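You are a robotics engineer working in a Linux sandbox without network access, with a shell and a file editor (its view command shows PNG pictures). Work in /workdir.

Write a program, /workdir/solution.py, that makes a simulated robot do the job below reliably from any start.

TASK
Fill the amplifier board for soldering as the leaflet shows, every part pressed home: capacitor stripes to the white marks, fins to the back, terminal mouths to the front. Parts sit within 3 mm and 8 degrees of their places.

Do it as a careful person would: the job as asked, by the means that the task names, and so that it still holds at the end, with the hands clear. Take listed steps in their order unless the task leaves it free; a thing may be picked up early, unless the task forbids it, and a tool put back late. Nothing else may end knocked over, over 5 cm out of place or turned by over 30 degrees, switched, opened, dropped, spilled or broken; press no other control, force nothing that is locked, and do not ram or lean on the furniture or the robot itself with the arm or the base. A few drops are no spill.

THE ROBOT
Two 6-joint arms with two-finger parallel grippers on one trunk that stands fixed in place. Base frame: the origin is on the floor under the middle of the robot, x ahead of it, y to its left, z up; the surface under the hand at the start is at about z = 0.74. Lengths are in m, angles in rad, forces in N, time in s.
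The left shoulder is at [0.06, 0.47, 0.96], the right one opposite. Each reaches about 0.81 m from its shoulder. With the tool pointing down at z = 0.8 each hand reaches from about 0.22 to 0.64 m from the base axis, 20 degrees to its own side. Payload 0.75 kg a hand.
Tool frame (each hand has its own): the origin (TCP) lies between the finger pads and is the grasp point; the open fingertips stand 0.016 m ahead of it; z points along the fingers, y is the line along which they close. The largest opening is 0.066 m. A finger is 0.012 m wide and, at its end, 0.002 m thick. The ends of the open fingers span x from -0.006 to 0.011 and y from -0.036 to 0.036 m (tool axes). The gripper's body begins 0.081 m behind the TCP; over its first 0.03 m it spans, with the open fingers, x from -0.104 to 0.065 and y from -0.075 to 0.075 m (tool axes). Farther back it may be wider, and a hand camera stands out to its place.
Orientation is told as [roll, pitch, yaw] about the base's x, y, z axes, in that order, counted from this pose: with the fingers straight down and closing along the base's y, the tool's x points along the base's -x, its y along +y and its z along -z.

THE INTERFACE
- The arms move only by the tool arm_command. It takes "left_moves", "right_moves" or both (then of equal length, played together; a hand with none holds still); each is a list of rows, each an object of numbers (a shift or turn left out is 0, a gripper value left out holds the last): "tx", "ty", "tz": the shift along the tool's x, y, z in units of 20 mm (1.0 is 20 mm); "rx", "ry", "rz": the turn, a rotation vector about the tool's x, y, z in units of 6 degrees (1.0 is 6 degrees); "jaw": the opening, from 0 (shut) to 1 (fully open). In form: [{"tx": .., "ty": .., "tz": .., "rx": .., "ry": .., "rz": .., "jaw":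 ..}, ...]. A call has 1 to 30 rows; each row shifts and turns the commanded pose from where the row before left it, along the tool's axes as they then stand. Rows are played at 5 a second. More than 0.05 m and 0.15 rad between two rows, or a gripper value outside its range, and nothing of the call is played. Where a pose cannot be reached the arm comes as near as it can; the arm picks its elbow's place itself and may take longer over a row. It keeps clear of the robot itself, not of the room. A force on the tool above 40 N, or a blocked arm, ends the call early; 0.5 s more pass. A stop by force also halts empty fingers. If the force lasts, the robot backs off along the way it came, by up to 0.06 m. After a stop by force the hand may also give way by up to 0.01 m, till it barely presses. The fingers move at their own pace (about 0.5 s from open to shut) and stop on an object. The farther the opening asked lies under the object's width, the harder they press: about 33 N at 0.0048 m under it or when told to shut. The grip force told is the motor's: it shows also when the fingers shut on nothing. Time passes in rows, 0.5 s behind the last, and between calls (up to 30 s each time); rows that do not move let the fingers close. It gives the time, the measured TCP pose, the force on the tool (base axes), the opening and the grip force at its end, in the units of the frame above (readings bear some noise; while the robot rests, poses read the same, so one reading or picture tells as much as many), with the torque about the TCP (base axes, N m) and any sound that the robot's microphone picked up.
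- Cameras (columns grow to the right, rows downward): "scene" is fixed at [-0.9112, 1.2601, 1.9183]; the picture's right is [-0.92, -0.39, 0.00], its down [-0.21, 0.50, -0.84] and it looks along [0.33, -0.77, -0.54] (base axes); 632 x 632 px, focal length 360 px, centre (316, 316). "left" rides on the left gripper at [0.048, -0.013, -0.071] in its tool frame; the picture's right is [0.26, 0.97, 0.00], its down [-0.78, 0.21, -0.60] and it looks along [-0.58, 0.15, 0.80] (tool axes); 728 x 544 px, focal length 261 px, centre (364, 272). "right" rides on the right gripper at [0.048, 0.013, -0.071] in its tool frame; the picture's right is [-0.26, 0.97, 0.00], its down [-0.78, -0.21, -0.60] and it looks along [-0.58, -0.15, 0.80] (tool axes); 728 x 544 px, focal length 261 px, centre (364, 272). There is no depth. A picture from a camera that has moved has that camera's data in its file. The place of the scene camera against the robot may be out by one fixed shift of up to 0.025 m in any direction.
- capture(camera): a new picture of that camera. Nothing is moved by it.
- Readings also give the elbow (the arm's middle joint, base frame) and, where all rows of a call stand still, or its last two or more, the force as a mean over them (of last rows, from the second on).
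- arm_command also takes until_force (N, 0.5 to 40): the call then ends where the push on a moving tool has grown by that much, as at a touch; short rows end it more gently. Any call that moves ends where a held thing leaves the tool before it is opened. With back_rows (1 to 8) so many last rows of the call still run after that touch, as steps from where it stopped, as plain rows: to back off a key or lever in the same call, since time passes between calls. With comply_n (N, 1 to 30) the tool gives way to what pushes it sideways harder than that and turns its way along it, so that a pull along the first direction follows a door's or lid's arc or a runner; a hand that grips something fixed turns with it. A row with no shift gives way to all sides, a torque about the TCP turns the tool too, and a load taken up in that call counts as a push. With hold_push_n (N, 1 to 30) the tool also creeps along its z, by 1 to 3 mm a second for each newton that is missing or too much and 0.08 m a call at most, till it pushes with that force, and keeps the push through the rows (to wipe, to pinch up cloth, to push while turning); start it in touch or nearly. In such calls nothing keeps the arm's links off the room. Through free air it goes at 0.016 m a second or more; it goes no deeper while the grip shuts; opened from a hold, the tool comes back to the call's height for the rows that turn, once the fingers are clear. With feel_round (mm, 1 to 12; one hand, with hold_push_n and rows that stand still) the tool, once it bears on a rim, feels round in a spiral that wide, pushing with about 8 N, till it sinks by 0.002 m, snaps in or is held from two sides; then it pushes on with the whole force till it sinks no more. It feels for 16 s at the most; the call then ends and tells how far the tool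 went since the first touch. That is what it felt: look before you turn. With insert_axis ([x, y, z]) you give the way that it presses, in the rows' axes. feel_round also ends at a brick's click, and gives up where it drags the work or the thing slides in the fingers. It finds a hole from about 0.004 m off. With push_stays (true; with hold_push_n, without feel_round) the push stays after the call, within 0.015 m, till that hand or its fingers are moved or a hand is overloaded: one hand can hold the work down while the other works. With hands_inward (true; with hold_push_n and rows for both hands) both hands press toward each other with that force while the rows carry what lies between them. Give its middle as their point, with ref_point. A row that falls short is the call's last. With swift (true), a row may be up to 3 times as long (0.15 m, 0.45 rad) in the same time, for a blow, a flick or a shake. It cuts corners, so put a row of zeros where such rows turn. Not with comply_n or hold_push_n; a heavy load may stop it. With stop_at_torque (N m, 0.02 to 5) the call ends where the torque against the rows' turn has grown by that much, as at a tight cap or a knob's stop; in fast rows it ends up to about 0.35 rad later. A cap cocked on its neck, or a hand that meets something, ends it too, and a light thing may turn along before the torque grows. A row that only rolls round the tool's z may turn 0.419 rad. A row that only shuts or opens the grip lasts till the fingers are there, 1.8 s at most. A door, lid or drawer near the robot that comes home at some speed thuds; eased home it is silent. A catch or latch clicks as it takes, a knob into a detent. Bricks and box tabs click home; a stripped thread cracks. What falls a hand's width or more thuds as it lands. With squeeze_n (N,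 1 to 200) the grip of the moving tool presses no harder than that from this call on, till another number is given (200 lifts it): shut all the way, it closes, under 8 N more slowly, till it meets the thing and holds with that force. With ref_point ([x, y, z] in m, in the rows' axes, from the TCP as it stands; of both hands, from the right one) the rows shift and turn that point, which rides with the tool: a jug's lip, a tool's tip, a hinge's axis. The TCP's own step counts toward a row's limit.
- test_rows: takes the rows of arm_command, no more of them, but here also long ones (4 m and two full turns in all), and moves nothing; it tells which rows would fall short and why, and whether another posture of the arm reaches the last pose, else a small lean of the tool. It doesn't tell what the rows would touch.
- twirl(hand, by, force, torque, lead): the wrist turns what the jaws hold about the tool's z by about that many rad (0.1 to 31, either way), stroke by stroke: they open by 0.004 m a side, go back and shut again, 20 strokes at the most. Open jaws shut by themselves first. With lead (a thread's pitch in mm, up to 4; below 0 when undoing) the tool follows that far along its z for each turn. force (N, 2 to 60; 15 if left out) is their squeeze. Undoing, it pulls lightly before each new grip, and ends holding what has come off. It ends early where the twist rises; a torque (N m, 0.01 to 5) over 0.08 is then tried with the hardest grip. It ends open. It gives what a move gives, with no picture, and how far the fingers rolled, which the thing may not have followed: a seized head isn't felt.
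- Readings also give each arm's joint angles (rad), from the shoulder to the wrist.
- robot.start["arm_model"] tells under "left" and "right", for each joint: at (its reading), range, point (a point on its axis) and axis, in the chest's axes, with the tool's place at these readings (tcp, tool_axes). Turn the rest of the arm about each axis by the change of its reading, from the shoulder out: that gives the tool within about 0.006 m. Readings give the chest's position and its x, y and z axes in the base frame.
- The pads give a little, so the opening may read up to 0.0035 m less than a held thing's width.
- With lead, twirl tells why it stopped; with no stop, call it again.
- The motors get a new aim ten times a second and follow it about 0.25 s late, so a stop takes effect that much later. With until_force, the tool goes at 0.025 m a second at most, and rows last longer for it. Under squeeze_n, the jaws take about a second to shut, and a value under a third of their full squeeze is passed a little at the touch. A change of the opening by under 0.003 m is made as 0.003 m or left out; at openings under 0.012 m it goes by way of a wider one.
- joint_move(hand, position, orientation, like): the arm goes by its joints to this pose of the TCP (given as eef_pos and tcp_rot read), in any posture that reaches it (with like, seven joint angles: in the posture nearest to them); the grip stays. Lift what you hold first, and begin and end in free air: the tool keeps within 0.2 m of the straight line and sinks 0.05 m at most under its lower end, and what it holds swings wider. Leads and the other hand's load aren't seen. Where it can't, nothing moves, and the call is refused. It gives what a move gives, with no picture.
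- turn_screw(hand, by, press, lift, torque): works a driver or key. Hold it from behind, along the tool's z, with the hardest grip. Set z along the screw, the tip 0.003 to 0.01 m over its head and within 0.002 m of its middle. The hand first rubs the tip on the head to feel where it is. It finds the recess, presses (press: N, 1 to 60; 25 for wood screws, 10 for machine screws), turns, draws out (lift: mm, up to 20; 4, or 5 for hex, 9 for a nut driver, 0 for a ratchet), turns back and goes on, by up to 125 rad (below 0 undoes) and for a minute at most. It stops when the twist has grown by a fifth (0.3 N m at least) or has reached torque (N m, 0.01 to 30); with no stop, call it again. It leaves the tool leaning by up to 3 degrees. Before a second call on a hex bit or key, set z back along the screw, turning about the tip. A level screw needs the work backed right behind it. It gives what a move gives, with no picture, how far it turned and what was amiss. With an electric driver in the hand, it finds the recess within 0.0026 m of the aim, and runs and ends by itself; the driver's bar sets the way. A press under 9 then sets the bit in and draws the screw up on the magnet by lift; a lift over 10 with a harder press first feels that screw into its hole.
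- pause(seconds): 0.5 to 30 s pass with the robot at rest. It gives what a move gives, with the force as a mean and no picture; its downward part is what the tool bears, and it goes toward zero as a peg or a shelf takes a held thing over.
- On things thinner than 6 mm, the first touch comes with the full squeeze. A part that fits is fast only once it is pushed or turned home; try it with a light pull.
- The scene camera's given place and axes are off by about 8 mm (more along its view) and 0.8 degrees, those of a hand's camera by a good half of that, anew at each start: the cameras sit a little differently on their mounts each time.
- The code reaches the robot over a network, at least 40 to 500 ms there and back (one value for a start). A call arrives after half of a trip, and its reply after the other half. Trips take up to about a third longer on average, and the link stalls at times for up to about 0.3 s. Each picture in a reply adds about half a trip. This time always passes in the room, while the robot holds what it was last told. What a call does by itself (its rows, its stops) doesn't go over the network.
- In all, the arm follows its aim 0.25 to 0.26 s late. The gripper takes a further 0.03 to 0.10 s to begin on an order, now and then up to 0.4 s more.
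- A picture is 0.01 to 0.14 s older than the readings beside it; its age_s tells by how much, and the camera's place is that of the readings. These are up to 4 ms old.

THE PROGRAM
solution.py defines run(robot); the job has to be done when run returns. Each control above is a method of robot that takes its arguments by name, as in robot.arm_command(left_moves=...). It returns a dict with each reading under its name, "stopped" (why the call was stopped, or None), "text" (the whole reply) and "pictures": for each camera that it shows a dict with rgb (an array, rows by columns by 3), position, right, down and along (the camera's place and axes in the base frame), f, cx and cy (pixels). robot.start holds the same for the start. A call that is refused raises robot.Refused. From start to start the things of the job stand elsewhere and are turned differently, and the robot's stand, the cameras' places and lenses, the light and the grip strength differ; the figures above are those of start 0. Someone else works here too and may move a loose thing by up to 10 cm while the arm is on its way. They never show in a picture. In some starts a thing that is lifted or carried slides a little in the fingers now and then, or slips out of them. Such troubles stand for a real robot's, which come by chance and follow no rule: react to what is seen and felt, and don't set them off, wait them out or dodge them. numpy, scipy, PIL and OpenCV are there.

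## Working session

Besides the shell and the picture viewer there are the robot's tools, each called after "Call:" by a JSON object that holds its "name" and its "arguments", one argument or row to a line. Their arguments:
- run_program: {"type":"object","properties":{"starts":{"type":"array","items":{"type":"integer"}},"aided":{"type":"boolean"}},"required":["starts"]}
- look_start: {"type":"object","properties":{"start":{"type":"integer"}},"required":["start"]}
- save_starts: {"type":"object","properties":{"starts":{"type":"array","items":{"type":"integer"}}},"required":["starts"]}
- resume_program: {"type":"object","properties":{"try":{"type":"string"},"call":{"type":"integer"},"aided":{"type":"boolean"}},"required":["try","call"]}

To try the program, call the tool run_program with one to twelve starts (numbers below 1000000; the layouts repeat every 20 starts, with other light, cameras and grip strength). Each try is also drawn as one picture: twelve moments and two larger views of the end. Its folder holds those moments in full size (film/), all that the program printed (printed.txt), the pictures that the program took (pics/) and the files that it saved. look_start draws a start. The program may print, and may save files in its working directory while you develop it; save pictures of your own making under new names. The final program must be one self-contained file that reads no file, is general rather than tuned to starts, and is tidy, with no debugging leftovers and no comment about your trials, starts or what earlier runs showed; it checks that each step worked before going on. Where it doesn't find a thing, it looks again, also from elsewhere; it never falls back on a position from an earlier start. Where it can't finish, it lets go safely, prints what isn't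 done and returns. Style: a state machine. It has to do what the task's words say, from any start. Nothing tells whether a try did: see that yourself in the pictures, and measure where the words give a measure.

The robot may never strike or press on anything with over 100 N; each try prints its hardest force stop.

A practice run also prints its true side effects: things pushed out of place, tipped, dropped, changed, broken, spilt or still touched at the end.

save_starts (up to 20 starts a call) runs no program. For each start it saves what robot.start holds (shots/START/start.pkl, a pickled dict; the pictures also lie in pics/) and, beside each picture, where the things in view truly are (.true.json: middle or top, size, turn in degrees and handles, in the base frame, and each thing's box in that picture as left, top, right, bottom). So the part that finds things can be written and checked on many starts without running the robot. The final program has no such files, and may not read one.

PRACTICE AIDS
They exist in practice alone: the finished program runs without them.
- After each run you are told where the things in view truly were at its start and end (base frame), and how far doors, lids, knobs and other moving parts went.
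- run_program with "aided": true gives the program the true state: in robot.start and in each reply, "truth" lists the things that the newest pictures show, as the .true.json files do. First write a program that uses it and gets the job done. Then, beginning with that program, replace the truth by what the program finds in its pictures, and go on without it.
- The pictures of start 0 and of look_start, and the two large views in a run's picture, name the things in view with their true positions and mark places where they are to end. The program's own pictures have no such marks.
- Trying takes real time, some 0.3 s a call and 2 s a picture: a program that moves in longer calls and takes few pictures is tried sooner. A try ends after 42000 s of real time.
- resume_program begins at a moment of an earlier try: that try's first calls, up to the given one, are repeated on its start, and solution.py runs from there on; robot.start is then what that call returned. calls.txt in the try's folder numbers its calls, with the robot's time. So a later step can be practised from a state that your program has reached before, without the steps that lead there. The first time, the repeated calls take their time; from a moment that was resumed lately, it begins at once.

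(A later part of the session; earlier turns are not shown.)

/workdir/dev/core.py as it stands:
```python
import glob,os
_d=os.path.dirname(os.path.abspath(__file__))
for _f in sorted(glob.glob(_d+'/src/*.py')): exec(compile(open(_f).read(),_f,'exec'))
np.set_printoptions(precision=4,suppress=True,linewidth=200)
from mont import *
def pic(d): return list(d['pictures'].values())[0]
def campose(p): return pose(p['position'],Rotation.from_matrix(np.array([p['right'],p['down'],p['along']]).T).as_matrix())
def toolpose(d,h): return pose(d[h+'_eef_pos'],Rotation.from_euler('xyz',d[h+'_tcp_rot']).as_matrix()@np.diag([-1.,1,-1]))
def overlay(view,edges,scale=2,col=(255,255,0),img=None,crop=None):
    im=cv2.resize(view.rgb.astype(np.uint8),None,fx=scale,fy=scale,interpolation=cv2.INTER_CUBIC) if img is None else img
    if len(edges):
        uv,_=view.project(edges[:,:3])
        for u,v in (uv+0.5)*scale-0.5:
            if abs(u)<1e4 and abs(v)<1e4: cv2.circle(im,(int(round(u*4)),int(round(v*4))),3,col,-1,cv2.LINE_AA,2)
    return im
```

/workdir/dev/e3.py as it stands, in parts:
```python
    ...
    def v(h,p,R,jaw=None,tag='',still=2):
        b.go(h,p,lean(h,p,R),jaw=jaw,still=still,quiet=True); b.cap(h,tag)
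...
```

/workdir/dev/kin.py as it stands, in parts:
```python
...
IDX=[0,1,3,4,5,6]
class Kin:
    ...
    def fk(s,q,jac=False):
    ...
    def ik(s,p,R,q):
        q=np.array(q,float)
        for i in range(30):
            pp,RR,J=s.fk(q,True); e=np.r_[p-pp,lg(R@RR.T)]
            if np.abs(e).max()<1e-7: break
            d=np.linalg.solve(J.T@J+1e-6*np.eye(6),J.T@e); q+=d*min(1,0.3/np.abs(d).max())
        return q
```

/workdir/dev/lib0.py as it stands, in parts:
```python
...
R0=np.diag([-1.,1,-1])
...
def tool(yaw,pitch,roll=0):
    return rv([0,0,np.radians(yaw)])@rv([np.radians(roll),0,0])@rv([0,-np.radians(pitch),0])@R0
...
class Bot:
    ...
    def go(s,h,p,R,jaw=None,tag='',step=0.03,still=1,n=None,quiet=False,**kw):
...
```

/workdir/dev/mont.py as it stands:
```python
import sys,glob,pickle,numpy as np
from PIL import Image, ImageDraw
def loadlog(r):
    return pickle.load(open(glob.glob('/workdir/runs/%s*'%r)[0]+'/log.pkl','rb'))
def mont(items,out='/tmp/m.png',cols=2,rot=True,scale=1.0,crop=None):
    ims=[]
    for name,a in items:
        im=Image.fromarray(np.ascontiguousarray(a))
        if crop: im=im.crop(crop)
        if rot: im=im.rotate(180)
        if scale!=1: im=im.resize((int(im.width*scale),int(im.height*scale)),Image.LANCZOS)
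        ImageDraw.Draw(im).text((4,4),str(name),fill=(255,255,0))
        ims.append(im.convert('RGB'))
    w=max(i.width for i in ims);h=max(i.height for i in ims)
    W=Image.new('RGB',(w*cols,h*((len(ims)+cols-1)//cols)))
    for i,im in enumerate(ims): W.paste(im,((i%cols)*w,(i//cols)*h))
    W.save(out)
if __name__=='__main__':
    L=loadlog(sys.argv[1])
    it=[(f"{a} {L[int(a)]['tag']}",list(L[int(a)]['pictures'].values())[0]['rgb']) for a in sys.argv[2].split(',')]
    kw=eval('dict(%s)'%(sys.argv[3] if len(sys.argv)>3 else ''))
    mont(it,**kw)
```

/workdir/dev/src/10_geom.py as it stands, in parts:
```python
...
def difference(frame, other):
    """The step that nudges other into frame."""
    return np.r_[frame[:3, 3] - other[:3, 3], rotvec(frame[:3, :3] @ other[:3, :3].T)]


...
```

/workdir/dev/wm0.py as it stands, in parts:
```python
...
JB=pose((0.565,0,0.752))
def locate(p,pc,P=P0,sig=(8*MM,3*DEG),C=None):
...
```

```bash
cd /workdir/dev; cat > st1.py <<'E'
from wm0 import *
import pickle
p,_=pickle.load(open('wm.pkl','rb')); p.update(ex=65,th=0)
L=loadlog('007_start3'); out=[]
C=None
for i in range(1,len(L)):
    if L[i].get('pictures') and L[i]['tag'] in('step','steps'):
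        h=list(L[i]['pictures'])[0]; pc=pic(L[i])
        if L[i]['tag']=='steps': v,f=locate(p,pc); C0=v.camera; R0=campose(pc); c0=L[i]['cmd'][h][0]; T0=toolpose(L[i-1],h); M=inv(T0)@R0; print(h)
        else: v,f=locate(p,pc,C=C0@inv(R0)@campose(pc),sig=(2*MM,0.5*DEG))
        Tt=JB@v.camera@inv(M); 
        if L[i]['tag']=='steps': Tt0=Tt
        d=difference(Tt,Tt0); r=difference(toolpose(L[i-1],h),T0); r2=difference(campose(pc)@inv(M),T0)
        print(((L[i]['cmd'][h][0]-c0)*1e3).round(0),'read',(r2[:3]*1e3).round(1),np.degrees(r2[3:]).round(1),'true',(d[:3]*1e3).round(1),np.degrees(d[3:]).round(1),L[i-1][h+'_ft_force'],round(f.agreement,2))
E
export OMP_NUM_THREADS=1; python3 st1.py
```

```text
right
[0. 0. 0.] read [ 0. -0.  0.] [-0. -0. -0.] true [0. 0. 0.] [0. 0. 0.] [-5.4, -4.4, 1.0] 0.81
[1. 0. 0.] read [ 0.5  0.8 -0.2] [ 0.1 -0.1  0.1] true [ 0.6  0.7 -0.2] [ 0.1 -0.1  0.1] [-6.2, -5.4, 0.7] 0.8
[2. 0. 0.] read [ 1.9  2.1 -0.2] [ 0.2 -0.2  0.1] true [ 1.9  2.  -0.2] [ 0.2 -0.2  0.1] [-4.9, -5.9, 0.3] 0.8
[3. 0. 0.] read [ 2.4  2.5 -1.1] [ 0.2 -0.2  0.1] true [ 2.3  2.4 -1.2] [ 0.2 -0.2  0.1] [-5.8, -4.7, 0.8] 0.81
[4. 0. 0.] read [ 3.   2.9 -1.2] [ 0.2 -0.2  0.2] true [ 2.9  3.  -1.3] [ 0.1 -0.2  0.2] [-5.2, -4.5, 1.0] 0.81
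[5. 0. 0.] read [ 3.   2.9 -1.2] [ 0.2 -0.2  0.2] true [ 2.9  3.  -1.3] [ 0.1 -0.2  0.2] [-6.2, -5.4, 0.4] 0.81
[6. 0. 0.] read [ 4.1  4.5 -0.8] [ 0.1 -0.2  0.3] true [ 4.   4.3 -1. ] [ 0.2 -0.2  0.3] [-6.2, -5.7, 0.8] 0.81
[7. 0. 0.] read [ 4.6  4.8 -2.2] [ 0.1 -0.1  0.3] true [ 4.5  5.  -2.3] [ 0.1 -0.1  0.4] [-5.5, -5.1, 0.1] 0.81
[8. 0. 0.] read [ 4.7  5.2 -2.6] [ 0.1 -0.1  0.4] true [ 4.6  5.4 -2.7] [ 0.1 -0.1  0.5] [-5.8, -4.8, 1.1] 0.81
[7. 0. 0.] read [ 4.7  5.2 -2.6] [ 0.1 -0.1  0.4] true [ 4.6  5.4 -2.7] [ 0.1 -0.1  0.5] [-6.1, -5.5, 0.1] 0.81
[6. 0. 0.] read [ 4.7  5.2 -2.6] [ 0.1 -0.1  0.4] true [ 4.6  5.4 -2.7] [ 0.1 -0.1  0.5] [-5.7, -5.3, 0.5] 0.81
[5. 0. 0.] read [ 4.5  5.3 -4. ] [ 0.1 -0.1  0.4] true [ 4.4  5.2 -4.1] [ 0.1 -0.1  0.5] [2.6, 2.7, 0.6] 0.81
[4. 0. 0.] read [ 3.7  4.3 -7.5] [-0.1  0.   0.5] true [ 3.5  4.1 -7.5] [-0.1  0.   0.5] [4.5, 3.6, -0.2] 0.8
[3. 0. 0.] read [  1.9   2.9 -12.7] [-0.4  0.3  0.5] true [  1.9   2.7 -12.7] [-0.4  0.4  0.5] [6.1, 4.1, -1.0] 0.78
[2. 0. 0.] read [  1.1   1.8 -15. ] [-0.7  0.5  0.5] true [  1.1   1.7 -15. ] [-0.6  0.5  0.5] [7.0, 4.9, 0.0] 0.73
[1. 0. 0.] read [  1.1   1.8 -15. ] [-0.7  0.5  0.5] true [  1.1   1.7 -15. ] [-0.6  0.5  0.5] [5.9, 5.6, -1.6] 0.73
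[0. 0. 0.] read [  0.8   0.9 -16. ] [-0.7  0.5  0.4] true [  0.6   0.9 -16.1] [-0.7  0.6  0.4] [6.5, 5.3, -1.9] 0.76
[0. 1. 0.] read [  0.6   1.2 -16. ] [-0.7  0.5  0.3] true [  0.3   1.2 -16.1] [-0.7  0.6  0.4] [4.6, 3.6, -1.5] 0.76
[0. 2. 0.] read [ -0.7   1.7 -16.2] [-0.9  0.7  0.4] true [ -0.7   1.7 -16.3] [-0.8  0.8  0.4] [-0.7, -0.9, -1.6] 0.76
[0. 3. 0.] read [  0.5   3.6 -11.9] [-0.6  0.4  0.3] true [  0.3   3.6 -11.7] [-0.6  0.5  0.4] [-2.9, -2.9, -0.2] 0.78
[0. 4. 0.] read [ 1.2  4.3 -8.8] [-0.5  0.3  0.3] true [ 1.1  4.2 -9.3] [-0.5  0.3  0.4] [-2.3, -3.3, -0.5] 0.77
[0. 5. 0.] read [ 1.2  5.9 -6.6] [-0.3  0.   0.3] true [ 1.3  5.8 -6.6] [-0.3  0.1  0.4] [-4.5, -4.6, 0.1] 0.79
[0. 6. 0.] read [ 1.6  6.5 -4.7] [-0.2 -0.   0.3] true [ 1.5  6.5 -4.8] [-0.2 -0.   0.4] [-4.7, -5.5, 0.5] 0.79
[0. 7. 0.] read [ 2.   8.8 -1.2] [ 0.  -0.3  0.3] true [ 1.9  8.7 -1.2] [-0.  -0.3  0.3] [-5.9, -5.3, 0.7] 0.81
[0. 8. 0.] read [ 1.7  9.6 -1.6] [ 0.  -0.2  0.3] true [ 1.4  9.4 -1.6] [ 0.  -0.2  0.3] [-6.0, -6.4, 0.3] 0.81
[0. 7. 0.] read [ 1.7  9.6 -1.6] [ 0.  -0.2  0.3] true [ 1.4  9.4 -1.6] [ 0.  -0.2  0.3] [-3.9, -4.2, 0.2] 0.81
[0. 6. 0.] read [ 1.7  9.9 -1.1] [ 0.1 -0.4  0.3] true [ 1.8  9.8 -1.2] [ 0.1 -0.4  0.3] [1.6, 1.3, 1.3] 0.81
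[0. 5. 0.] read [ 1.4  9.3 -3.8] [ 0.1 -0.3  0.3] true [ 1.2  9.3 -3.9] [ 0.  -0.3  0.4] [2.2, 2.7, 0.3] 0.8
[0. 4. 0.] read [-0.4  8.2 -8.2] [-0.2  0.   0.4] true [-0.2  8.  -8. ] [-0.2  0.1  0.4] [3.4, 3.2, 0.9] 0.76
[0. 3. 0.] read [-0.5  8.1 -8.5] [-0.2  0.1  0.4] true [-0.4  8.  -8.4] [-0.2  0.1  0.4] [3.9, 3.9, -1.1] 0.77
[0. 2. 0.] read [ -1.4   7.6 -10.8] [-0.3  0.3  0.3] true [ -1.3   7.5 -11. ] [-0.3  0.4  0.4] [5.1, 4.7, -0.3] 0.77
[0. 1. 0.] read [ -2.3   6.8 -13.9] [-0.4  0.5  0.4] true [ -2.4   6.7 -13.7] [-0.4  0.5  0.4] [5.1, 4.6, -0.7] 0.76
[ 0. -0.  0.] read [ -3.6   5.9 -17. ] [-0.6  0.6  0.5] true [ -3.5   5.8 -16.9] [-0.6  0.7  0.5] [6.3, 6.3, -1.5] 0.73
[ 0. -0.  1.] read [ -3.8   5.7 -17.2] [-0.7  0.7  0.5] true [ -3.7   5.6 -17.1] [-0.7  0.8  0.5] [2.2, 3.3, -2.7] 0.73
[ 0. -0.  2.] read [ -3.7   5.6 -16.6] [-0.7  0.7  0.5] true [ -3.8   5.6 -16.6] [-0.7  0.8  0.5] [1.9, 3.2, -1.8] 0.73
[ 0. -0.  3.] read [ -3.8   5.7 -15.8] [-0.7  0.7  0.5] true [ -3.8   5.6 -15.9] [-0.7  0.8  0.5] [3.3, 4.1, -1.3] 0.74
[ 0. -0.  4.] read [ -3.6   5.9 -12. ] [-0.5  0.6  0.5] true [ -3.6   5.9 -12.4] [-0.5  0.6  0.5] [7.0, 6.0, -1.9] 0.72
[ 0. -0.  5.] read [ -3.9   5.6 -12.8] [-0.6  0.7  0.5] true [ -3.9   5.6 -12.7] [-0.6  0.7  0.5] [3.7, 3.8, -1.5] 0.72
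[ 0. -0.  6.] read [ -4.4   5.3 -13.2] [-0.8  0.8  0.5] true [ -4.4   5.1 -13.1] [-0.8  0.9  0.5] [0.6, 1.6, -2.3] 0.76
[ 0. -0.  7.] read [ -4.4   5.4 -13.2] [-0.8  0.8  0.6] true [ -4.5   5.2 -13.1] [-0.8  0.9  0.6] [2.5, 2.9, -2.0] 0.76
[ 0. -0.  8.] read [ -4.7   4.9 -12.6] [-0.9  0.9  0.6] true [ -4.6   5.  -12.6] [-0.8  0.9  0.6] [2.5, 2.2, -2.3] 0.72
[ 0. -0.  7.] read [ -4.6   4.9 -12. ] [-0.8  0.8  0.6] true [ -4.5   5.1 -12. ] [-0.8  0.9  0.6] [3.5, 4.0, -2.2] 0.72
[ 0. -0.  6.] read [ -4.6   4.9 -12. ] [-0.8  0.8  0.6] true [ -4.5   5.1 -12. ] [-0.8  0.9  0.6] [2.9, 4.5, -0.9] 0.72
[ 0. -0.  5.] read [ -4.3   5.4 -11.7] [-0.7  0.7  0.6] true [ -4.2   5.4 -11.7] [-0.7  0.8  0.6] [3.0, 3.0, -1.6] 0.74
[ 0. -0.  4.] read [ -4.3   5.4 -11.7] [-0.7  0.7  0.6] true [ -4.2   5.4 -11.7] [-0.7  0.8  0.6] [0.7, 1.4, -1.8] 0.74
[ 0. -0.  3.] read [ -3.7   6.1 -11.3] [-0.5  0.5  0.6] true [ -3.6   6.  -11.1] [-0.5  0.6  0.6] [4.6, 4.3, -1.5] 0.75
[ 0. -0.  2.] read [ -3.6   6.3 -11.1] [-0.4  0.5  0.6] true [ -3.4   6.2 -11. ] [-0.4  0.5  0.6] [3.9, 3.9, -0.7] 0.76
[ 0. -0.  1.] read [ -3.1   6.8 -10.6] [-0.3  0.3  0.6] true [ -3.    6.6 -10.6] [-0.3  0.4  0.6] [5.4, 4.6, -1.0] 0.76
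[ 0. -0.  0.] read [ -3.2   6.7 -12. ] [-0.3  0.3  0.6] true [ -3.3   6.4 -12. ] [-0.3  0.3  0.6] [5.6, 4.2, -1.4] 0.71
left
[0. 0. 0.] read [ 0. -0.  0.] [-0. -0. -0.] true [0. 0. 0.] [0. 0. 0.] [-5.4, 5.5, 0.4] 0.79
[1. 0. 0.] read [ 1.5 -1.5  0.1] [-0.2 -0.2 -0. ] true [ 1.3 -1.4  0.2] [-0.2 -0.2 -0. ] [-5.0, 5.7, 1.0] 0.79
[2. 0. 0.] read [ 2.4 -2.5  0.2] [-0.2 -0.2 -0.1] true [ 2.2 -2.3  0.4] [-0.2 -0.2 -0.1] [-5.9, 5.2, 0.0] 0.79
[3. 0. 0.] read [ 3.2 -3.7 -0.2] [-0.2 -0.2 -0.3] true [ 3.  -3.5 -0.2] [-0.2 -0.2 -0.2] [-4.8, 4.9, 0.4] 0.79
[4. 0. 0.] read [ 3.2 -3.7 -0.2] [-0.2 -0.2 -0.3] true [ 3.  -3.5 -0.2] [-0.2 -0.2 -0.2] [-5.8, 5.1, 0.8] 0.79
[5. 0. 0.] read [ 3.8 -4.3  0. ] [-0.2 -0.2 -0.3] true [ 3.8 -4.2  0.1] [-0.2 -0.2 -0.2] [-6.3, 5.3, 0.6] 0.81
[6. 0. 0.] read [ 5.1 -5.8  0.1] [-0.2 -0.2 -0.4] true [ 5.  -5.7  0.2] [-0.2 -0.2 -0.3] [-6.0, 4.8, 0.8] 0.82
[7. 0. 0.] read [ 5.1 -6.1  0.1] [-0.2 -0.2 -0.5] true [ 4.9 -5.9  0.1] [-0.2 -0.2 -0.4] [-6.3, 4.1, 2.2] 0.81
[8. 0. 0.] read [ 6.4 -5.7  0. ] [-0.2 -0.2 -0.5] true [ 6.2 -5.5  0. ] [-0.2 -0.2 -0.4] [-5.6, 4.3, 1.0] 0.81
[7. 0. 0.] read [ 6.4 -5.7  0. ] [-0.2 -0.2 -0.5] true [ 6.2 -5.5  0. ] [-0.2 -0.2 -0.4] [-4.4, 3.5, 0.7] 0.81
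[6. 0. 0.] read [ 6.4 -5.7  0. ] [-0.2 -0.2 -0.5] true [ 6.2 -5.5  0. ] [-0.2 -0.2 -0.4] [-2.2, 2.8, 0.2] 0.81
[5. 0. 0.] read [ 6.3 -5.6 -0.5] [-0.2 -0.2 -0.5] true [ 6.2 -5.5 -0.6] [-0.2 -0.2 -0.4] [1.6, -3.0, 1.4] 0.81
[4. 0. 0.] read [ 5.5 -5.1 -3.1] [-0.1 -0.1 -0.5] true [ 5.5 -4.8 -3.1] [-0.  -0.1 -0.5] [3.4, -2.8, 0.4] 0.79
[3. 0. 0.] read [ 4.9 -4.3 -6.1] [ 0.1 -0.  -0.5] true [ 4.8 -3.8 -6.1] [ 0.2 -0.  -0.5] [5.0, -4.0, 0.0] 0.77
[2. 0. 0.] read [ 3.9 -2.7 -9.4] [ 0.3  0.2 -0.4] true [ 3.9 -2.7 -9.4] [ 0.3  0.2 -0.4] [5.6, -4.9, -0.5] 0.77
[1. 0. 0.] read [  3.3  -2.5 -10.4] [ 0.4  0.3 -0.4] true [  3.5  -2.3 -10.3] [ 0.4  0.3 -0.4] [4.9, -3.4, -0.5] 0.76
[0. 0. 0.] read [  3.2  -2.2 -11. ] [ 0.5  0.3 -0.3] true [  3.4  -2.  -10.9] [ 0.5  0.3 -0.3] [5.9, -4.3, -1.0] 0.77
[0. 1. 0.] read [  2.   -0.8 -15.1] [ 0.7  0.6 -0.3] true [  1.9  -0.5 -15. ] [ 0.7  0.6 -0.3] [6.5, -6.1, -1.4] 0.79
[0. 2. 0.] read [  0.8   0.3 -15.3] [ 0.7  0.6 -0.4] true [  0.8   0.3 -15.2] [ 0.7  0.6 -0.4] [7.6, -5.8, -2.1] 0.79
[0. 3. 0.] read [  0.1   0.8 -15.1] [ 0.7  0.6 -0.4] true [  0.3   0.8 -15. ] [ 0.7  0.6 -0.4] [6.4, -5.4, -1.4] 0.79
[0. 4. 0.] read [  0.1   0.8 -15.1] [ 0.7  0.6 -0.4] true [  0.3   0.8 -15. ] [ 0.7  0.6 -0.4] [6.2, -6.3, -1.9] 0.79
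[0. 5. 0.] read [ -0.6   1.2 -14.7] [ 0.7  0.6 -0.4] true [ -0.5   1.4 -14.5] [ 0.7  0.6 -0.4] [5.9, -4.9, -2.2] 0.78
[0. 6. 0.] read [ -1.1   1.3 -15.3] [ 0.6  0.6 -0.4] true [ -1.    1.6 -15.2] [ 0.6  0.6 -0.4] [6.2, -5.0, -2.2] 0.79
[0. 7. 0.] read [ -1.7   1.9 -15.6] [ 0.6  0.6 -0.4] true [ -1.7   2.  -15.7] [ 0.6  0.6 -0.5] [5.6, -5.8, -1.5] 0.78
[0. 8. 0.] read [ -2.8   2.5 -15.2] [ 0.6  0.6 -0.5] true [ -2.5   2.5 -15.2] [ 0.6  0.6 -0.5] [6.1, -6.1, -0.9] 0.79
[0. 7. 0.] read [ -2.8   2.5 -15.2] [ 0.6  0.6 -0.5] true [ -2.5   2.5 -15.2] [ 0.6  0.6 -0.5] [4.8, -4.4, -0.5] 0.79
[0. 6. 0.] read [ -2.6   2.4 -14.9] [ 0.6  0.7 -0.5] true [ -2.6   2.7 -14.9] [ 0.6  0.7 -0.5] [-1.3, 1.6, -0.9] 0.78
[0. 5. 0.] read [ -2.4   2.7 -14.3] [ 0.7  0.7 -0.5] true [ -2.4   2.8 -14.2] [ 0.7  0.7 -0.5] [-1.0, 1.7, -1.0] 0.78
[0. 4. 0.] read [-0.5  0.9 -8.7] [ 0.4  0.3 -0.4] true [-0.4  1.  -8.7] [ 0.4  0.3 -0.4] [-3.3, 2.9, -0.4] 0.76
[0. 3. 0.] read [-0.5  0.9 -8.7] [ 0.4  0.3 -0.4] true [-0.4  1.  -8.7] [ 0.4  0.3 -0.4] [-2.8, 2.9, -0.3] 0.77
[0. 2. 0.] read [ 1.  -0.2 -5.3] [ 0.2  0.  -0.4] true [ 1.1 -0.1 -5.1] [ 0.2  0.  -0.4] [-4.1, 3.6, -0.3] 0.74
[0. 1. 0.] read [ 2.4 -1.2 -1.5] [ 0.  -0.2 -0.4] true [ 2.4 -1.1 -1.5] [ 0.  -0.2 -0.3] [-5.0, 4.2, 0.2] 0.79
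[ 0. -0.  0.] read [ 2.4 -1.2 -1.5] [ 0.  -0.2 -0.3] true [ 2.4 -1.1 -1.5] [ 0.  -0.2 -0.3] [-5.8, 5.3, 0.2] 0.79
[ 0. -0.  1.] read [ 2.4 -1.2 -1.5] [ 0.  -0.2 -0.3] true [ 2.4 -1.1 -1.5] [ 0.  -0.2 -0.3] [-2.6, 2.2, 0.2] 0.79
[ 0. -0.  2.] read [ 3.  -1.4  0.2] [ 0.  -0.2 -0.3] true [ 2.8 -1.3  0.4] [ 0.  -0.2 -0.3] [-5.2, 4.4, -0.3] 0.8
[ 0. -0.  3.] read [ 2.6 -1.2  0.3] [ 0.1 -0.1 -0.3] true [ 2.6 -1.1  0.2] [ 0.1 -0.1 -0.3] [-3.5, 4.0, 0.7] 0.8
[ 0. -0.  4.] read [ 2.6 -1.2  0.3] [ 0.1 -0.1 -0.3] true [ 2.6 -1.1  0.2] [ 0.1 -0.1 -0.3] [-2.6, 3.5, 0.2] 0.8
[ 0. -0.  5.] read [ 2.4 -1.  -0.1] [ 0.2  0.  -0.3] true [ 2.4 -0.8 -0. ] [ 0.2  0.  -0.2] [-2.2, 3.4, -0.8] 0.79
[ 0. -0.  6.] read [ 2.4 -1.  -0.1] [ 0.2  0.  -0.3] true [ 2.4 -0.8 -0. ] [ 0.2  0.  -0.2] [-0.8, 1.7, -0.2] 0.79
[ 0. -0.  7.] read [ 2.5 -1.1  0.9] [ 0.2  0.  -0.2] true [ 2.6 -0.9  1.2] [ 0.2 -0.  -0.2] [-4.0, 5.1, 0.8] 0.8
[ 0. -0.  8.] read [ 2.2 -0.8  1. ] [ 0.3  0.1 -0.2] true [ 2.4 -0.7  1. ] [ 0.3  0.1 -0.2] [-1.1, 1.7, 0.1] 0.8
[ 0. -0.  7.] read [ 2.2 -0.8  1. ] [ 0.3  0.1 -0.2] true [ 2.4 -0.7  1. ] [ 0.3  0.1 -0.2] [1.3, -0.5, -0.6] 0.8
[ 0. -0.  6.] read [ 2.5 -1.3  1.3] [ 0.2 -0.  -0.2] true [ 2.7 -1.   1.3] [ 0.2 -0.  -0.2] [0.8, -0.3, 1.0] 0.8
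[ 0. -0.  5.] read [ 3.3 -1.8  1.6] [ 0.  -0.2 -0.3] true [ 3.1 -1.6  1.8] [ 0.  -0.2 -0.2] [3.7, -2.5, 0.4] 0.81
[ 0. -0.  4.] read [ 3.3 -1.8  1.6] [ 0.  -0.2 -0.3] true [ 3.1 -1.6  1.8] [ 0.  -0.2 -0.2] [-0.5, 0.3, 0.8] 0.81
[ 0. -0.  3.] read [ 3.4 -2.1  1.8] [-0.  -0.3 -0.3] true [ 3.3 -1.7  2. ] [-0.  -0.3 -0.2] [0.0, 0.5, 0.4] 0.81
[ 0. -0.  2.] read [ 3.2 -1.9  1.9] [-0.1 -0.3 -0.3] true [ 3.4 -1.8  2. ] [-0.1 -0.3 -0.2] [-0.6, 1.1, 0.2] 0.81
[ 0. -0.  1.] read [ 3.1 -1.9  1.1] [-0.  -0.2 -0.3] true [ 3.3 -1.8  1. ] [-0.  -0.3 -0.2] [-5.3, 5.0, 1.1] 0.81
[ 0. -0.  0.] read [ 3.4 -1.6  0.1] [ 0.  -0.2 -0.3] true [ 3.3 -1.7  0.3] [ 0.  -0.2 -0.2] [-4.9, 3.3, 0.8] 0.81
```

```bash
cd /workdir/dev; cat > st2.py <<'E'
from core import *
from kin import Kin,IDX
import matplotlib; matplotlib.use('Agg'); import matplotlib.pyplot as plt
L=loadlog('007_start3')
fig,ax=plt.subplots(4,6,figsize=(20,12))
for n,h in enumerate(('right','left')):
    K=Kin(L[0],h); Q=[];C=[];T=[]
    for i in range(1,len(L)):
        if L[i].get('pictures') and L[i]['tag'] in('step','steps') and h in L[i]['pictures']:
            q=np.array(L[i-1][h+'_joint angles'])[IDX]; Tm=toolpose(L[i-1],h)
            qm=K.ik(Tm[:3,3],Tm[:3,:3],q); qc=K.ik(*L[i]['cmd'][h],q); Q.append(qm);C.append(qc)
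            J=K.fk(qm,True)[2]; T.append(J.T@np.r_[L[i-1][h+'_ft_force'],L[i-1][h+'_moment']])
    Q=np.array(Q);C=np.array(C);T=np.array(T); print(Q[0],q,qm)
    for j in range(6):
        ax[2*n,j].plot((C[:,j]-C[0,j])*1e3,'.-'); ax[2*n,j].plot((Q[:,j]-C[0,j])*1e3,'.-')
        ax[2*n+1,j].plot((C[:,j]-Q[:,j])*1e3,T[:,j],'.-')
plt.tight_layout(); plt.savefig('/tmp/m.png',dpi=80)
E
python3 st2.py
```

```text
Traceback (most recent call last):
  File "/workdir/dev/st2.py", line 3, in <module>
    import matplotlib; matplotlib.use('Agg'); import matplotlib.pyplot as plt
    ^^^^^^^^^^^^^^^^^
ModuleNotFoundError: No module named 'matplotlib'
```

View /tmp/m.png

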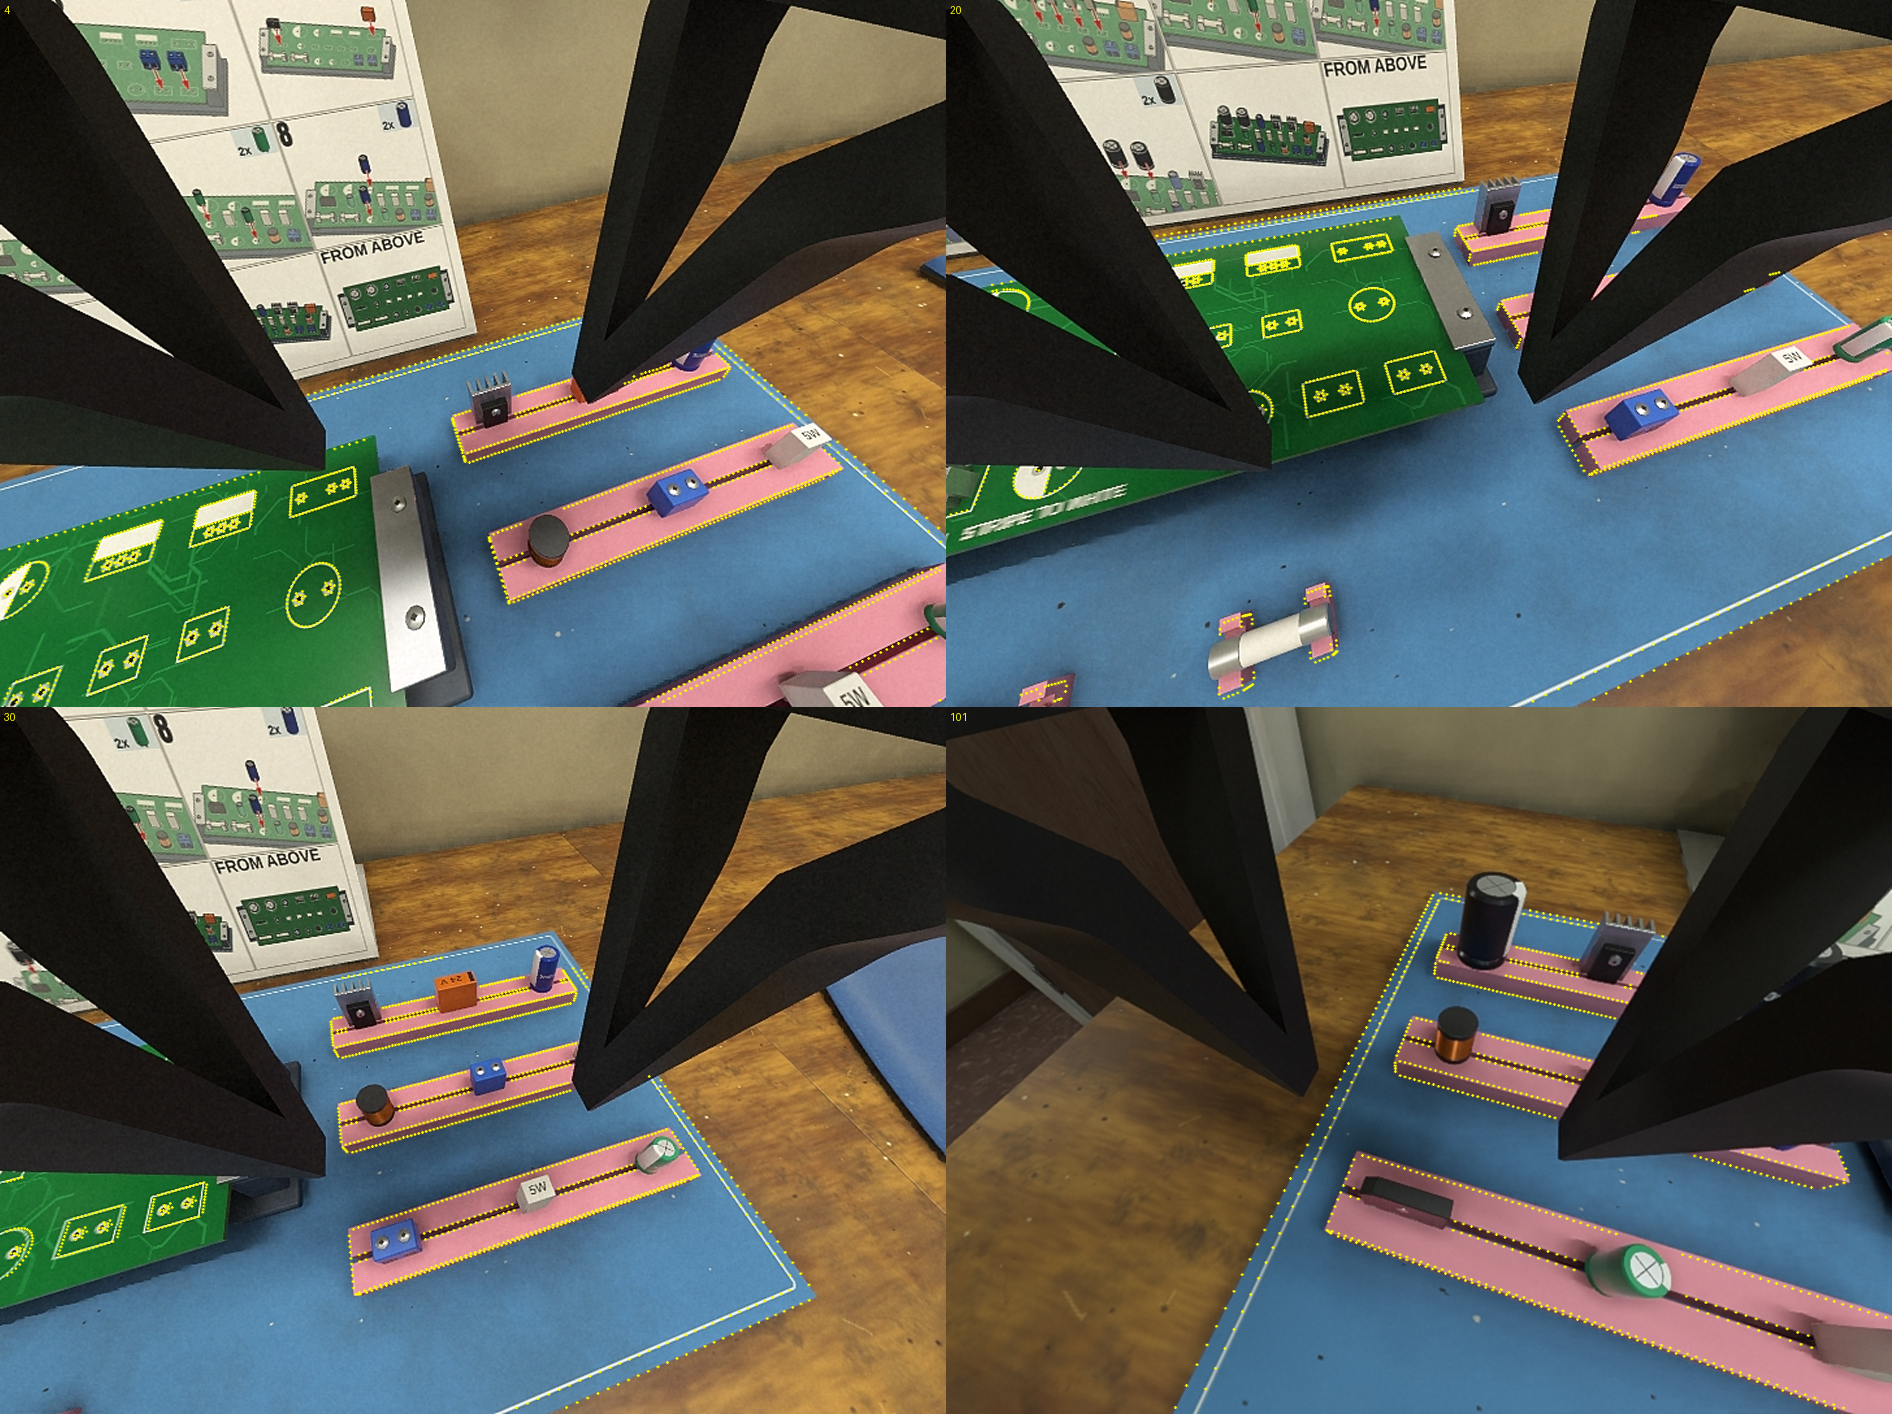

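```bash
cd /workdir/dev; cat > plot.py <<'E'
import numpy as np, cv2
COL=[(200,60,0),(0,0,220),(0,150,0),(150,0,150),(0,140,200),(90,90,90)]
def panel(series,title='',w=320,h=240,line=True):
    im=np.full((h,w,3),255,np.uint8)
    series=[(np.arange(len(s)),np.array(s,float)) if np.ndim(s[0])==0 else (np.array(s[0],float),np.array(s[1],float)) for s in series]
    X=np.concatenate([s[0] for s in series]);Y=np.concatenate([s[1] for s in series])
    x0,x1,y0,y1=X.min(),X.max()+1e-9,Y.min(),Y.max()+1e-9
    f=lambda x,y:(int(40+(x-x0)/(x1-x0)*(w-48)),int(h-18-(y-y0)/(y1-y0)*(h-36)))
    for y in np.linspace(y0,y1,5): cv2.line(im,f(x0,y),f(x1,y),(225,225,225)); cv2.putText(im,'%.3g'%y,(0,f(x0,y)[1]+3),0,0.33,(0,0,0))
    for x in np.linspace(x0,x1,5): cv2.line(im,f(x,y0),f(x,y1),(225,225,225)); cv2.putText(im,'%.3g'%x,(min(f(x,y0)[0]-8,w-28),h-4),0,0.33,(0,0,0))
    if y0<0<y1: cv2.line(im,f(x0,0),f(x1,0),(150,150,150))
    for k,(x,y) in enumerate(series):
        P=[f(a,b) for a,b in zip(x,y)]
        if line: cv2.polylines(im,[np.array(P)],False,COL[k%6],1,cv2.LINE_AA)
        for p in P: cv2.circle(im,p,1 if len(P)>80 else 2,COL[k%6],-1)
    cv2.putText(im,title,(44,11),0,0.4,(0,0,0)); return im
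def grid(P,cols,out='/tmp/m.png'):
    while len(P)%cols: P.append(np.full_like(P[0],255))
    cv2.imwrite(out,np.vstack([np.hstack(P[i:i+cols]) for i in range(0,len(P),cols)]))
E
python3 - <<'E'
s=open('st2.py').read()
s=s.replace("import matplotlib; matplotlib.use('Agg'); import matplotlib.pyplot as plt","from plot import *").replace("fig,ax=plt.subplots(4,6,figsize=(20,12))","P=[]")
s=s[:s.index("    for j in range(6):")]+"""    P+=[panel([(C[:,j]-C[0,j])*1e3,(Q[:,j]-C[0,j])*1e3],'%s j%d cmd/meas mrad'%(h,j),280) for j in range(6)]
    P+=[panel([((C[:,j]-Q[:,j])*1e3,T[:,j])],'torque vs err',280) for j in range(6)]
grid(P,6)
"""
open('st2.py','w').write(s)
E
python3 st2.py
```

```text
[ 0.7376  0.9803  0.8406 -0.0714  0.7112  0.1227] [ 0.747  1.014  0.813 -0.072  0.712  0.122] [ 0.7476  1.0128  0.8159 -0.0707  0.7104  0.1225]
[ 0.7414  0.9778  0.852  -0.0732  0.7004  0.125 ] [ 0.74   0.993  0.82  -0.07   0.714  0.115] [ 0.7403  0.9939  0.8205 -0.0724  0.7129  0.1179]
```

View /tmp/m.png

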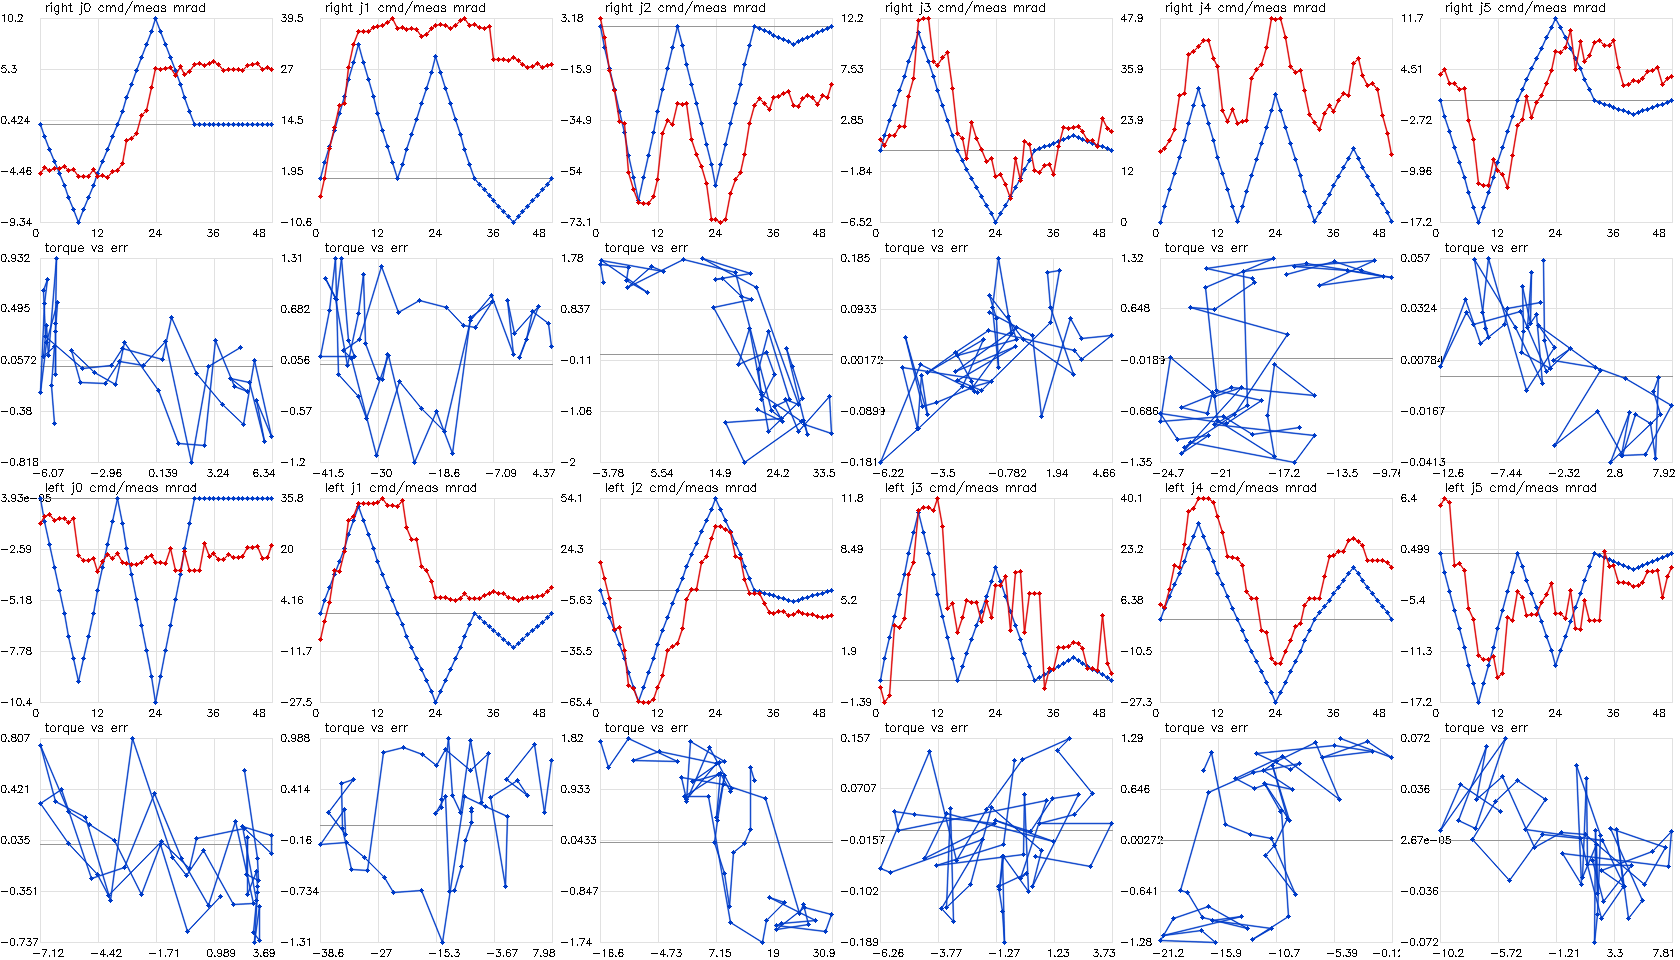

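```bash
cd /workdir/dev; cat > e4.py <<'E'
def run(robot):
    b=Bot(robot); out=[]
    for h,s,p,R in (('right',-1,[0.57,-0.02,0.88],tool(38,40)),('left',1,[0.53,0.2,0.87],tool(-10,0))):
        K=Kin(robot.start,h)
        b.go(h,[0.42,s*0.3,1.0],tool(0,0),jaw=0.3,quiet=True)
        b.go(h,p,R,still=0)
        q0=K.ik(np.array(p),R,np.array(b.last[h+'_joint angles'])[IDX])
        def step(q,tag,still=0,n=1):
            b.go(h,*K.fk(q),still=still,n=n,quiet=True); out.append((h,tag,q.copy(),b.last))
        for k in range(3): step(q0,'rest',k*3)
        for j,d,n in ((0,0.001,12),(1,0.003,14),(2,0.003,10),(3,0.002,8),(4,0.002,10),(5,0.002,10)):
            q=q0.copy()
            for sg in [1]*n+[-1]*2*n+[1]*n:
                q[j]+=sg*d; step(q,'j%d'%j)
        b.go(h,[0.40,s*0.35,0.98],tool(0,0),tag='away',quiet=True)
    pickle.dump((robot.start['arm_model'],robot.start['chest position'],out),open('id.pkl','wb'))
E
cat lib0.py kin.py e4.py > ../solution.py
```

```text
(no output)
```

Call:
{"name": "run_program", "arguments": {
  "starts": [2]
}}

```text
start 2: the program ran to its end; ended at 425 s after 524 calls; force stops 0; side effects: none; picture: runs/008_start2/film.png
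truly, at the start (base frame, m): big capacitor middle [0.64, 0.21, 0.782], turned -90.0 degrees; big capacitor middle [0.64, 0.35, 0.782], turned 90.0 degrees; medium capacitor middle [0.565, 0.21, 0.777], turned -90.0 degrees; medium capacitor middle [0.64, -0.35, 0.777], turned -90.0 degrees; slim capacitor middle [0.49, 0.28, 0.773], turned 90.0 degrees; cement resistor middle [0.49, 0.21, 0.774], turned -90.0 degrees; cement resistor middle [0.565, 0.28, 0.774], turned -90.0 degrees; copper coil middle [0.565, 0.35, 0.772], turned -90.0 degrees; copper coil middle [0.565, -0.21, 0.772], turned -90.0 degrees; finned transistor middle [0.645, 0.28, 0.777], turned -90.0 degrees; finned transistor middle [0.645, -0.21, 0.777], turned -90.0 degrees; speaker relay middle [0.64, -0.28, 0.774], turned 90.0 degrees; bridge rectifier middle [0.49, 0.35, 0.772], turned -90.0 degrees; terminal block middle [0.49, -0.21, 0.771], turned -90.0 degrees; terminal block middle [0.565, -0.28, 0.771], turned 90.0 degrees; cartridge fuse middle [0.459, -0.045, 0.764], turned -90.0 degrees
truly, at the end (base frame, m): big capacitor middle [0.64, 0.21, 0.782], turned -90.0 degrees; big capacitor middle [0.64, 0.35, 0.782], turned 90.0 degrees; medium capacitor middle [0.565, 0.21, 0.777], turned -90.0 degrees; medium capacitor middle [0.64, -0.35, 0.777], turned -90.0 degrees; slim capacitor middle [0.49, 0.28, 0.773], turned 90.0 degrees; slim capacitor middle [0.49, -0.35, 0.773], turned -90.0 degrees; cement resistor middle [0.49, 0.21, 0.774], turned -90.0 degrees; cement resistor middle [0.565, 0.28, 0.774], turned -90.0 degrees; cement resistor middle [0.49, -0.28, 0.774], turned -90.0 degrees; cement resistor middle [0.565, -0.35, 0.774], turned -90.0 degrees; copper coil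 middle [0.565, 0.35, 0.772], turned -90.0 degrees; finned transistor middle [0.645, 0.28, 0.777], turned -90.0 degrees; speaker relay middle [0.64, -0.28, 0.774], turned 90.0 degrees; bridge rectifier middle [0.49, 0.35, 0.772], turned -90.0 degrees; terminal block middle [0.49, -0.21, 0.771], turned -90.0 degrees; cartridge fuse middle [0.459, -0.045, 0.764], turned -90.0 degrees
2  r t 5.4 cmd [ 0.57 -0.02  0.88] err [-1.7 -4.5 -2.6] [-0.5  0.9 -0.6] F [-4.3, -3.9, -0.5] gap 0.0198 0.0  
264  l t 218.0 cmd [0.53 0.2  0.87] err [ 0.2  1.5 -1. ] [-0.3  0.4  1. ] F [-4.0, 3.0, -0.1] gap 0.0192 0.1
```

```bash
cd /workdir/dev; cat > st3.py <<'E'
from core import *
from kin import Kin,IDX
from plot import *
am,ch,out=pickle.load(open('../runs/008_start2/id.pkl','rb'))
P=[]
for h in('right','left'):
    K=Kin({'arm_model':am,'chest position':ch},h); O=[o for o in out if o[0]==h]
    C=np.array([o[2] for o in O]); Qr=np.array([np.array(o[3][h+'_joint angles'])[IDX] for o in O])
    Q=np.array([K.ik(toolpose(o[3],h)[:3,3],toolpose(o[3],h)[:3,:3],o[2]) for o in O])
    print(h,C[0],(Q-Qr).mean(0)*1e3,(Q-Qr).std(0)*1e3); print(((Q-C)[:3]*1e3).round(1))
    tags=np.array([o[1] for o in O])
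    P+=[panel([((C[tags=='j%d'%j,j]-C[0,j])*1e3,(Q[tags=='j%d'%j,j]-C[0,j])*1e3),((C[tags=='j%d'%j,j]-C[0,j])*1e3,(Qr[tags=='j%d'%j,j]-C[0,j])*1e3)],'%s j%d meas vs cmd'%(h,j),280) for j in range(6)]
    P+=[panel([(C[:,j]-C[0,j])*1e3,(Q[:,j]-C[0,j])*1e3],'time',280) for j in range(6)]
grid(P,6)
print(O[5][3]['text'])
E
python3 st3.py
```

```text
right [ 0.737   0.8434  1.0039 -0.0839  0.5999  0.1249] [ 0.2812  0.8499 -1.5651 -0.2245  0.6306  0.2853] [0.7865 0.9073 1.3473 1.5957 1.3018 1.7786]
[[-3.  -4.4 10.9 -1.5  5.7  6.4]
 [-3.  -4.4 10.9 -1.5  5.7  6.4]
 [-3.  -4.4 10.9 -1.5  5.7  6.4]]
left [0.5211 0.7593 1.0361 0.0003 1.3469 0.3458] [-0.3915  0.5983 -0.9295  0.0069  0.5305 -0.4344] [0.5226 0.8094 1.4185 0.7078 1.1654 1.0043]
[[-5.8  4.5 -3.9  8.2  0.7  5.9]
 [-5.8  4.5 -3.9  8.2  0.7  5.9]
 [-5.8  4.5 -3.9  8.2  0.7  5.9]]
t: 224.4
left_eef_pos: [0.5306, 0.2004, 0.8687]
left_tcp_rot: [-0.007, 0.006, -0.166]
left_ft_force: [-3.9, 3.4, -0.5]
left_moment: [-0.05, -0.04, 0.1]
left_finger_gap: 0.0192
left_finger_force: 0.1
left_joint angles: [0.517, 0.763, 0.0, 1.033, 0.009, 1.349, 0.347]
left_elbow: [0.278, 0.346, 1.1362]
right_eef_pos: [0.3996, -0.3476, 0.9766]
right_tcp_rot: [0.012, 0.002, -0.002]
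right_ft_force: [3.0, 0.8, 0.5]
right_moment: [-0.03, -0.04, -0.03]
right_finger_gap: 0.0198
right_finger_force: 0.1
right_joint angles: [0.34, 0.042, 0.0, 1.803, 0.012, 1.297, 0.337]
right_elbow: [0.128, -0.4461, 1.257]
left joints allow a turn about the tool's z of: [3.316, -2.618]
chest position: [-0.0001, -0.0001, 0.96]
chest axes: [[1.0, 0.0, 0.0], [0.0, 1.0, 0.0], [0.0, 0.0, 1.0]]
```

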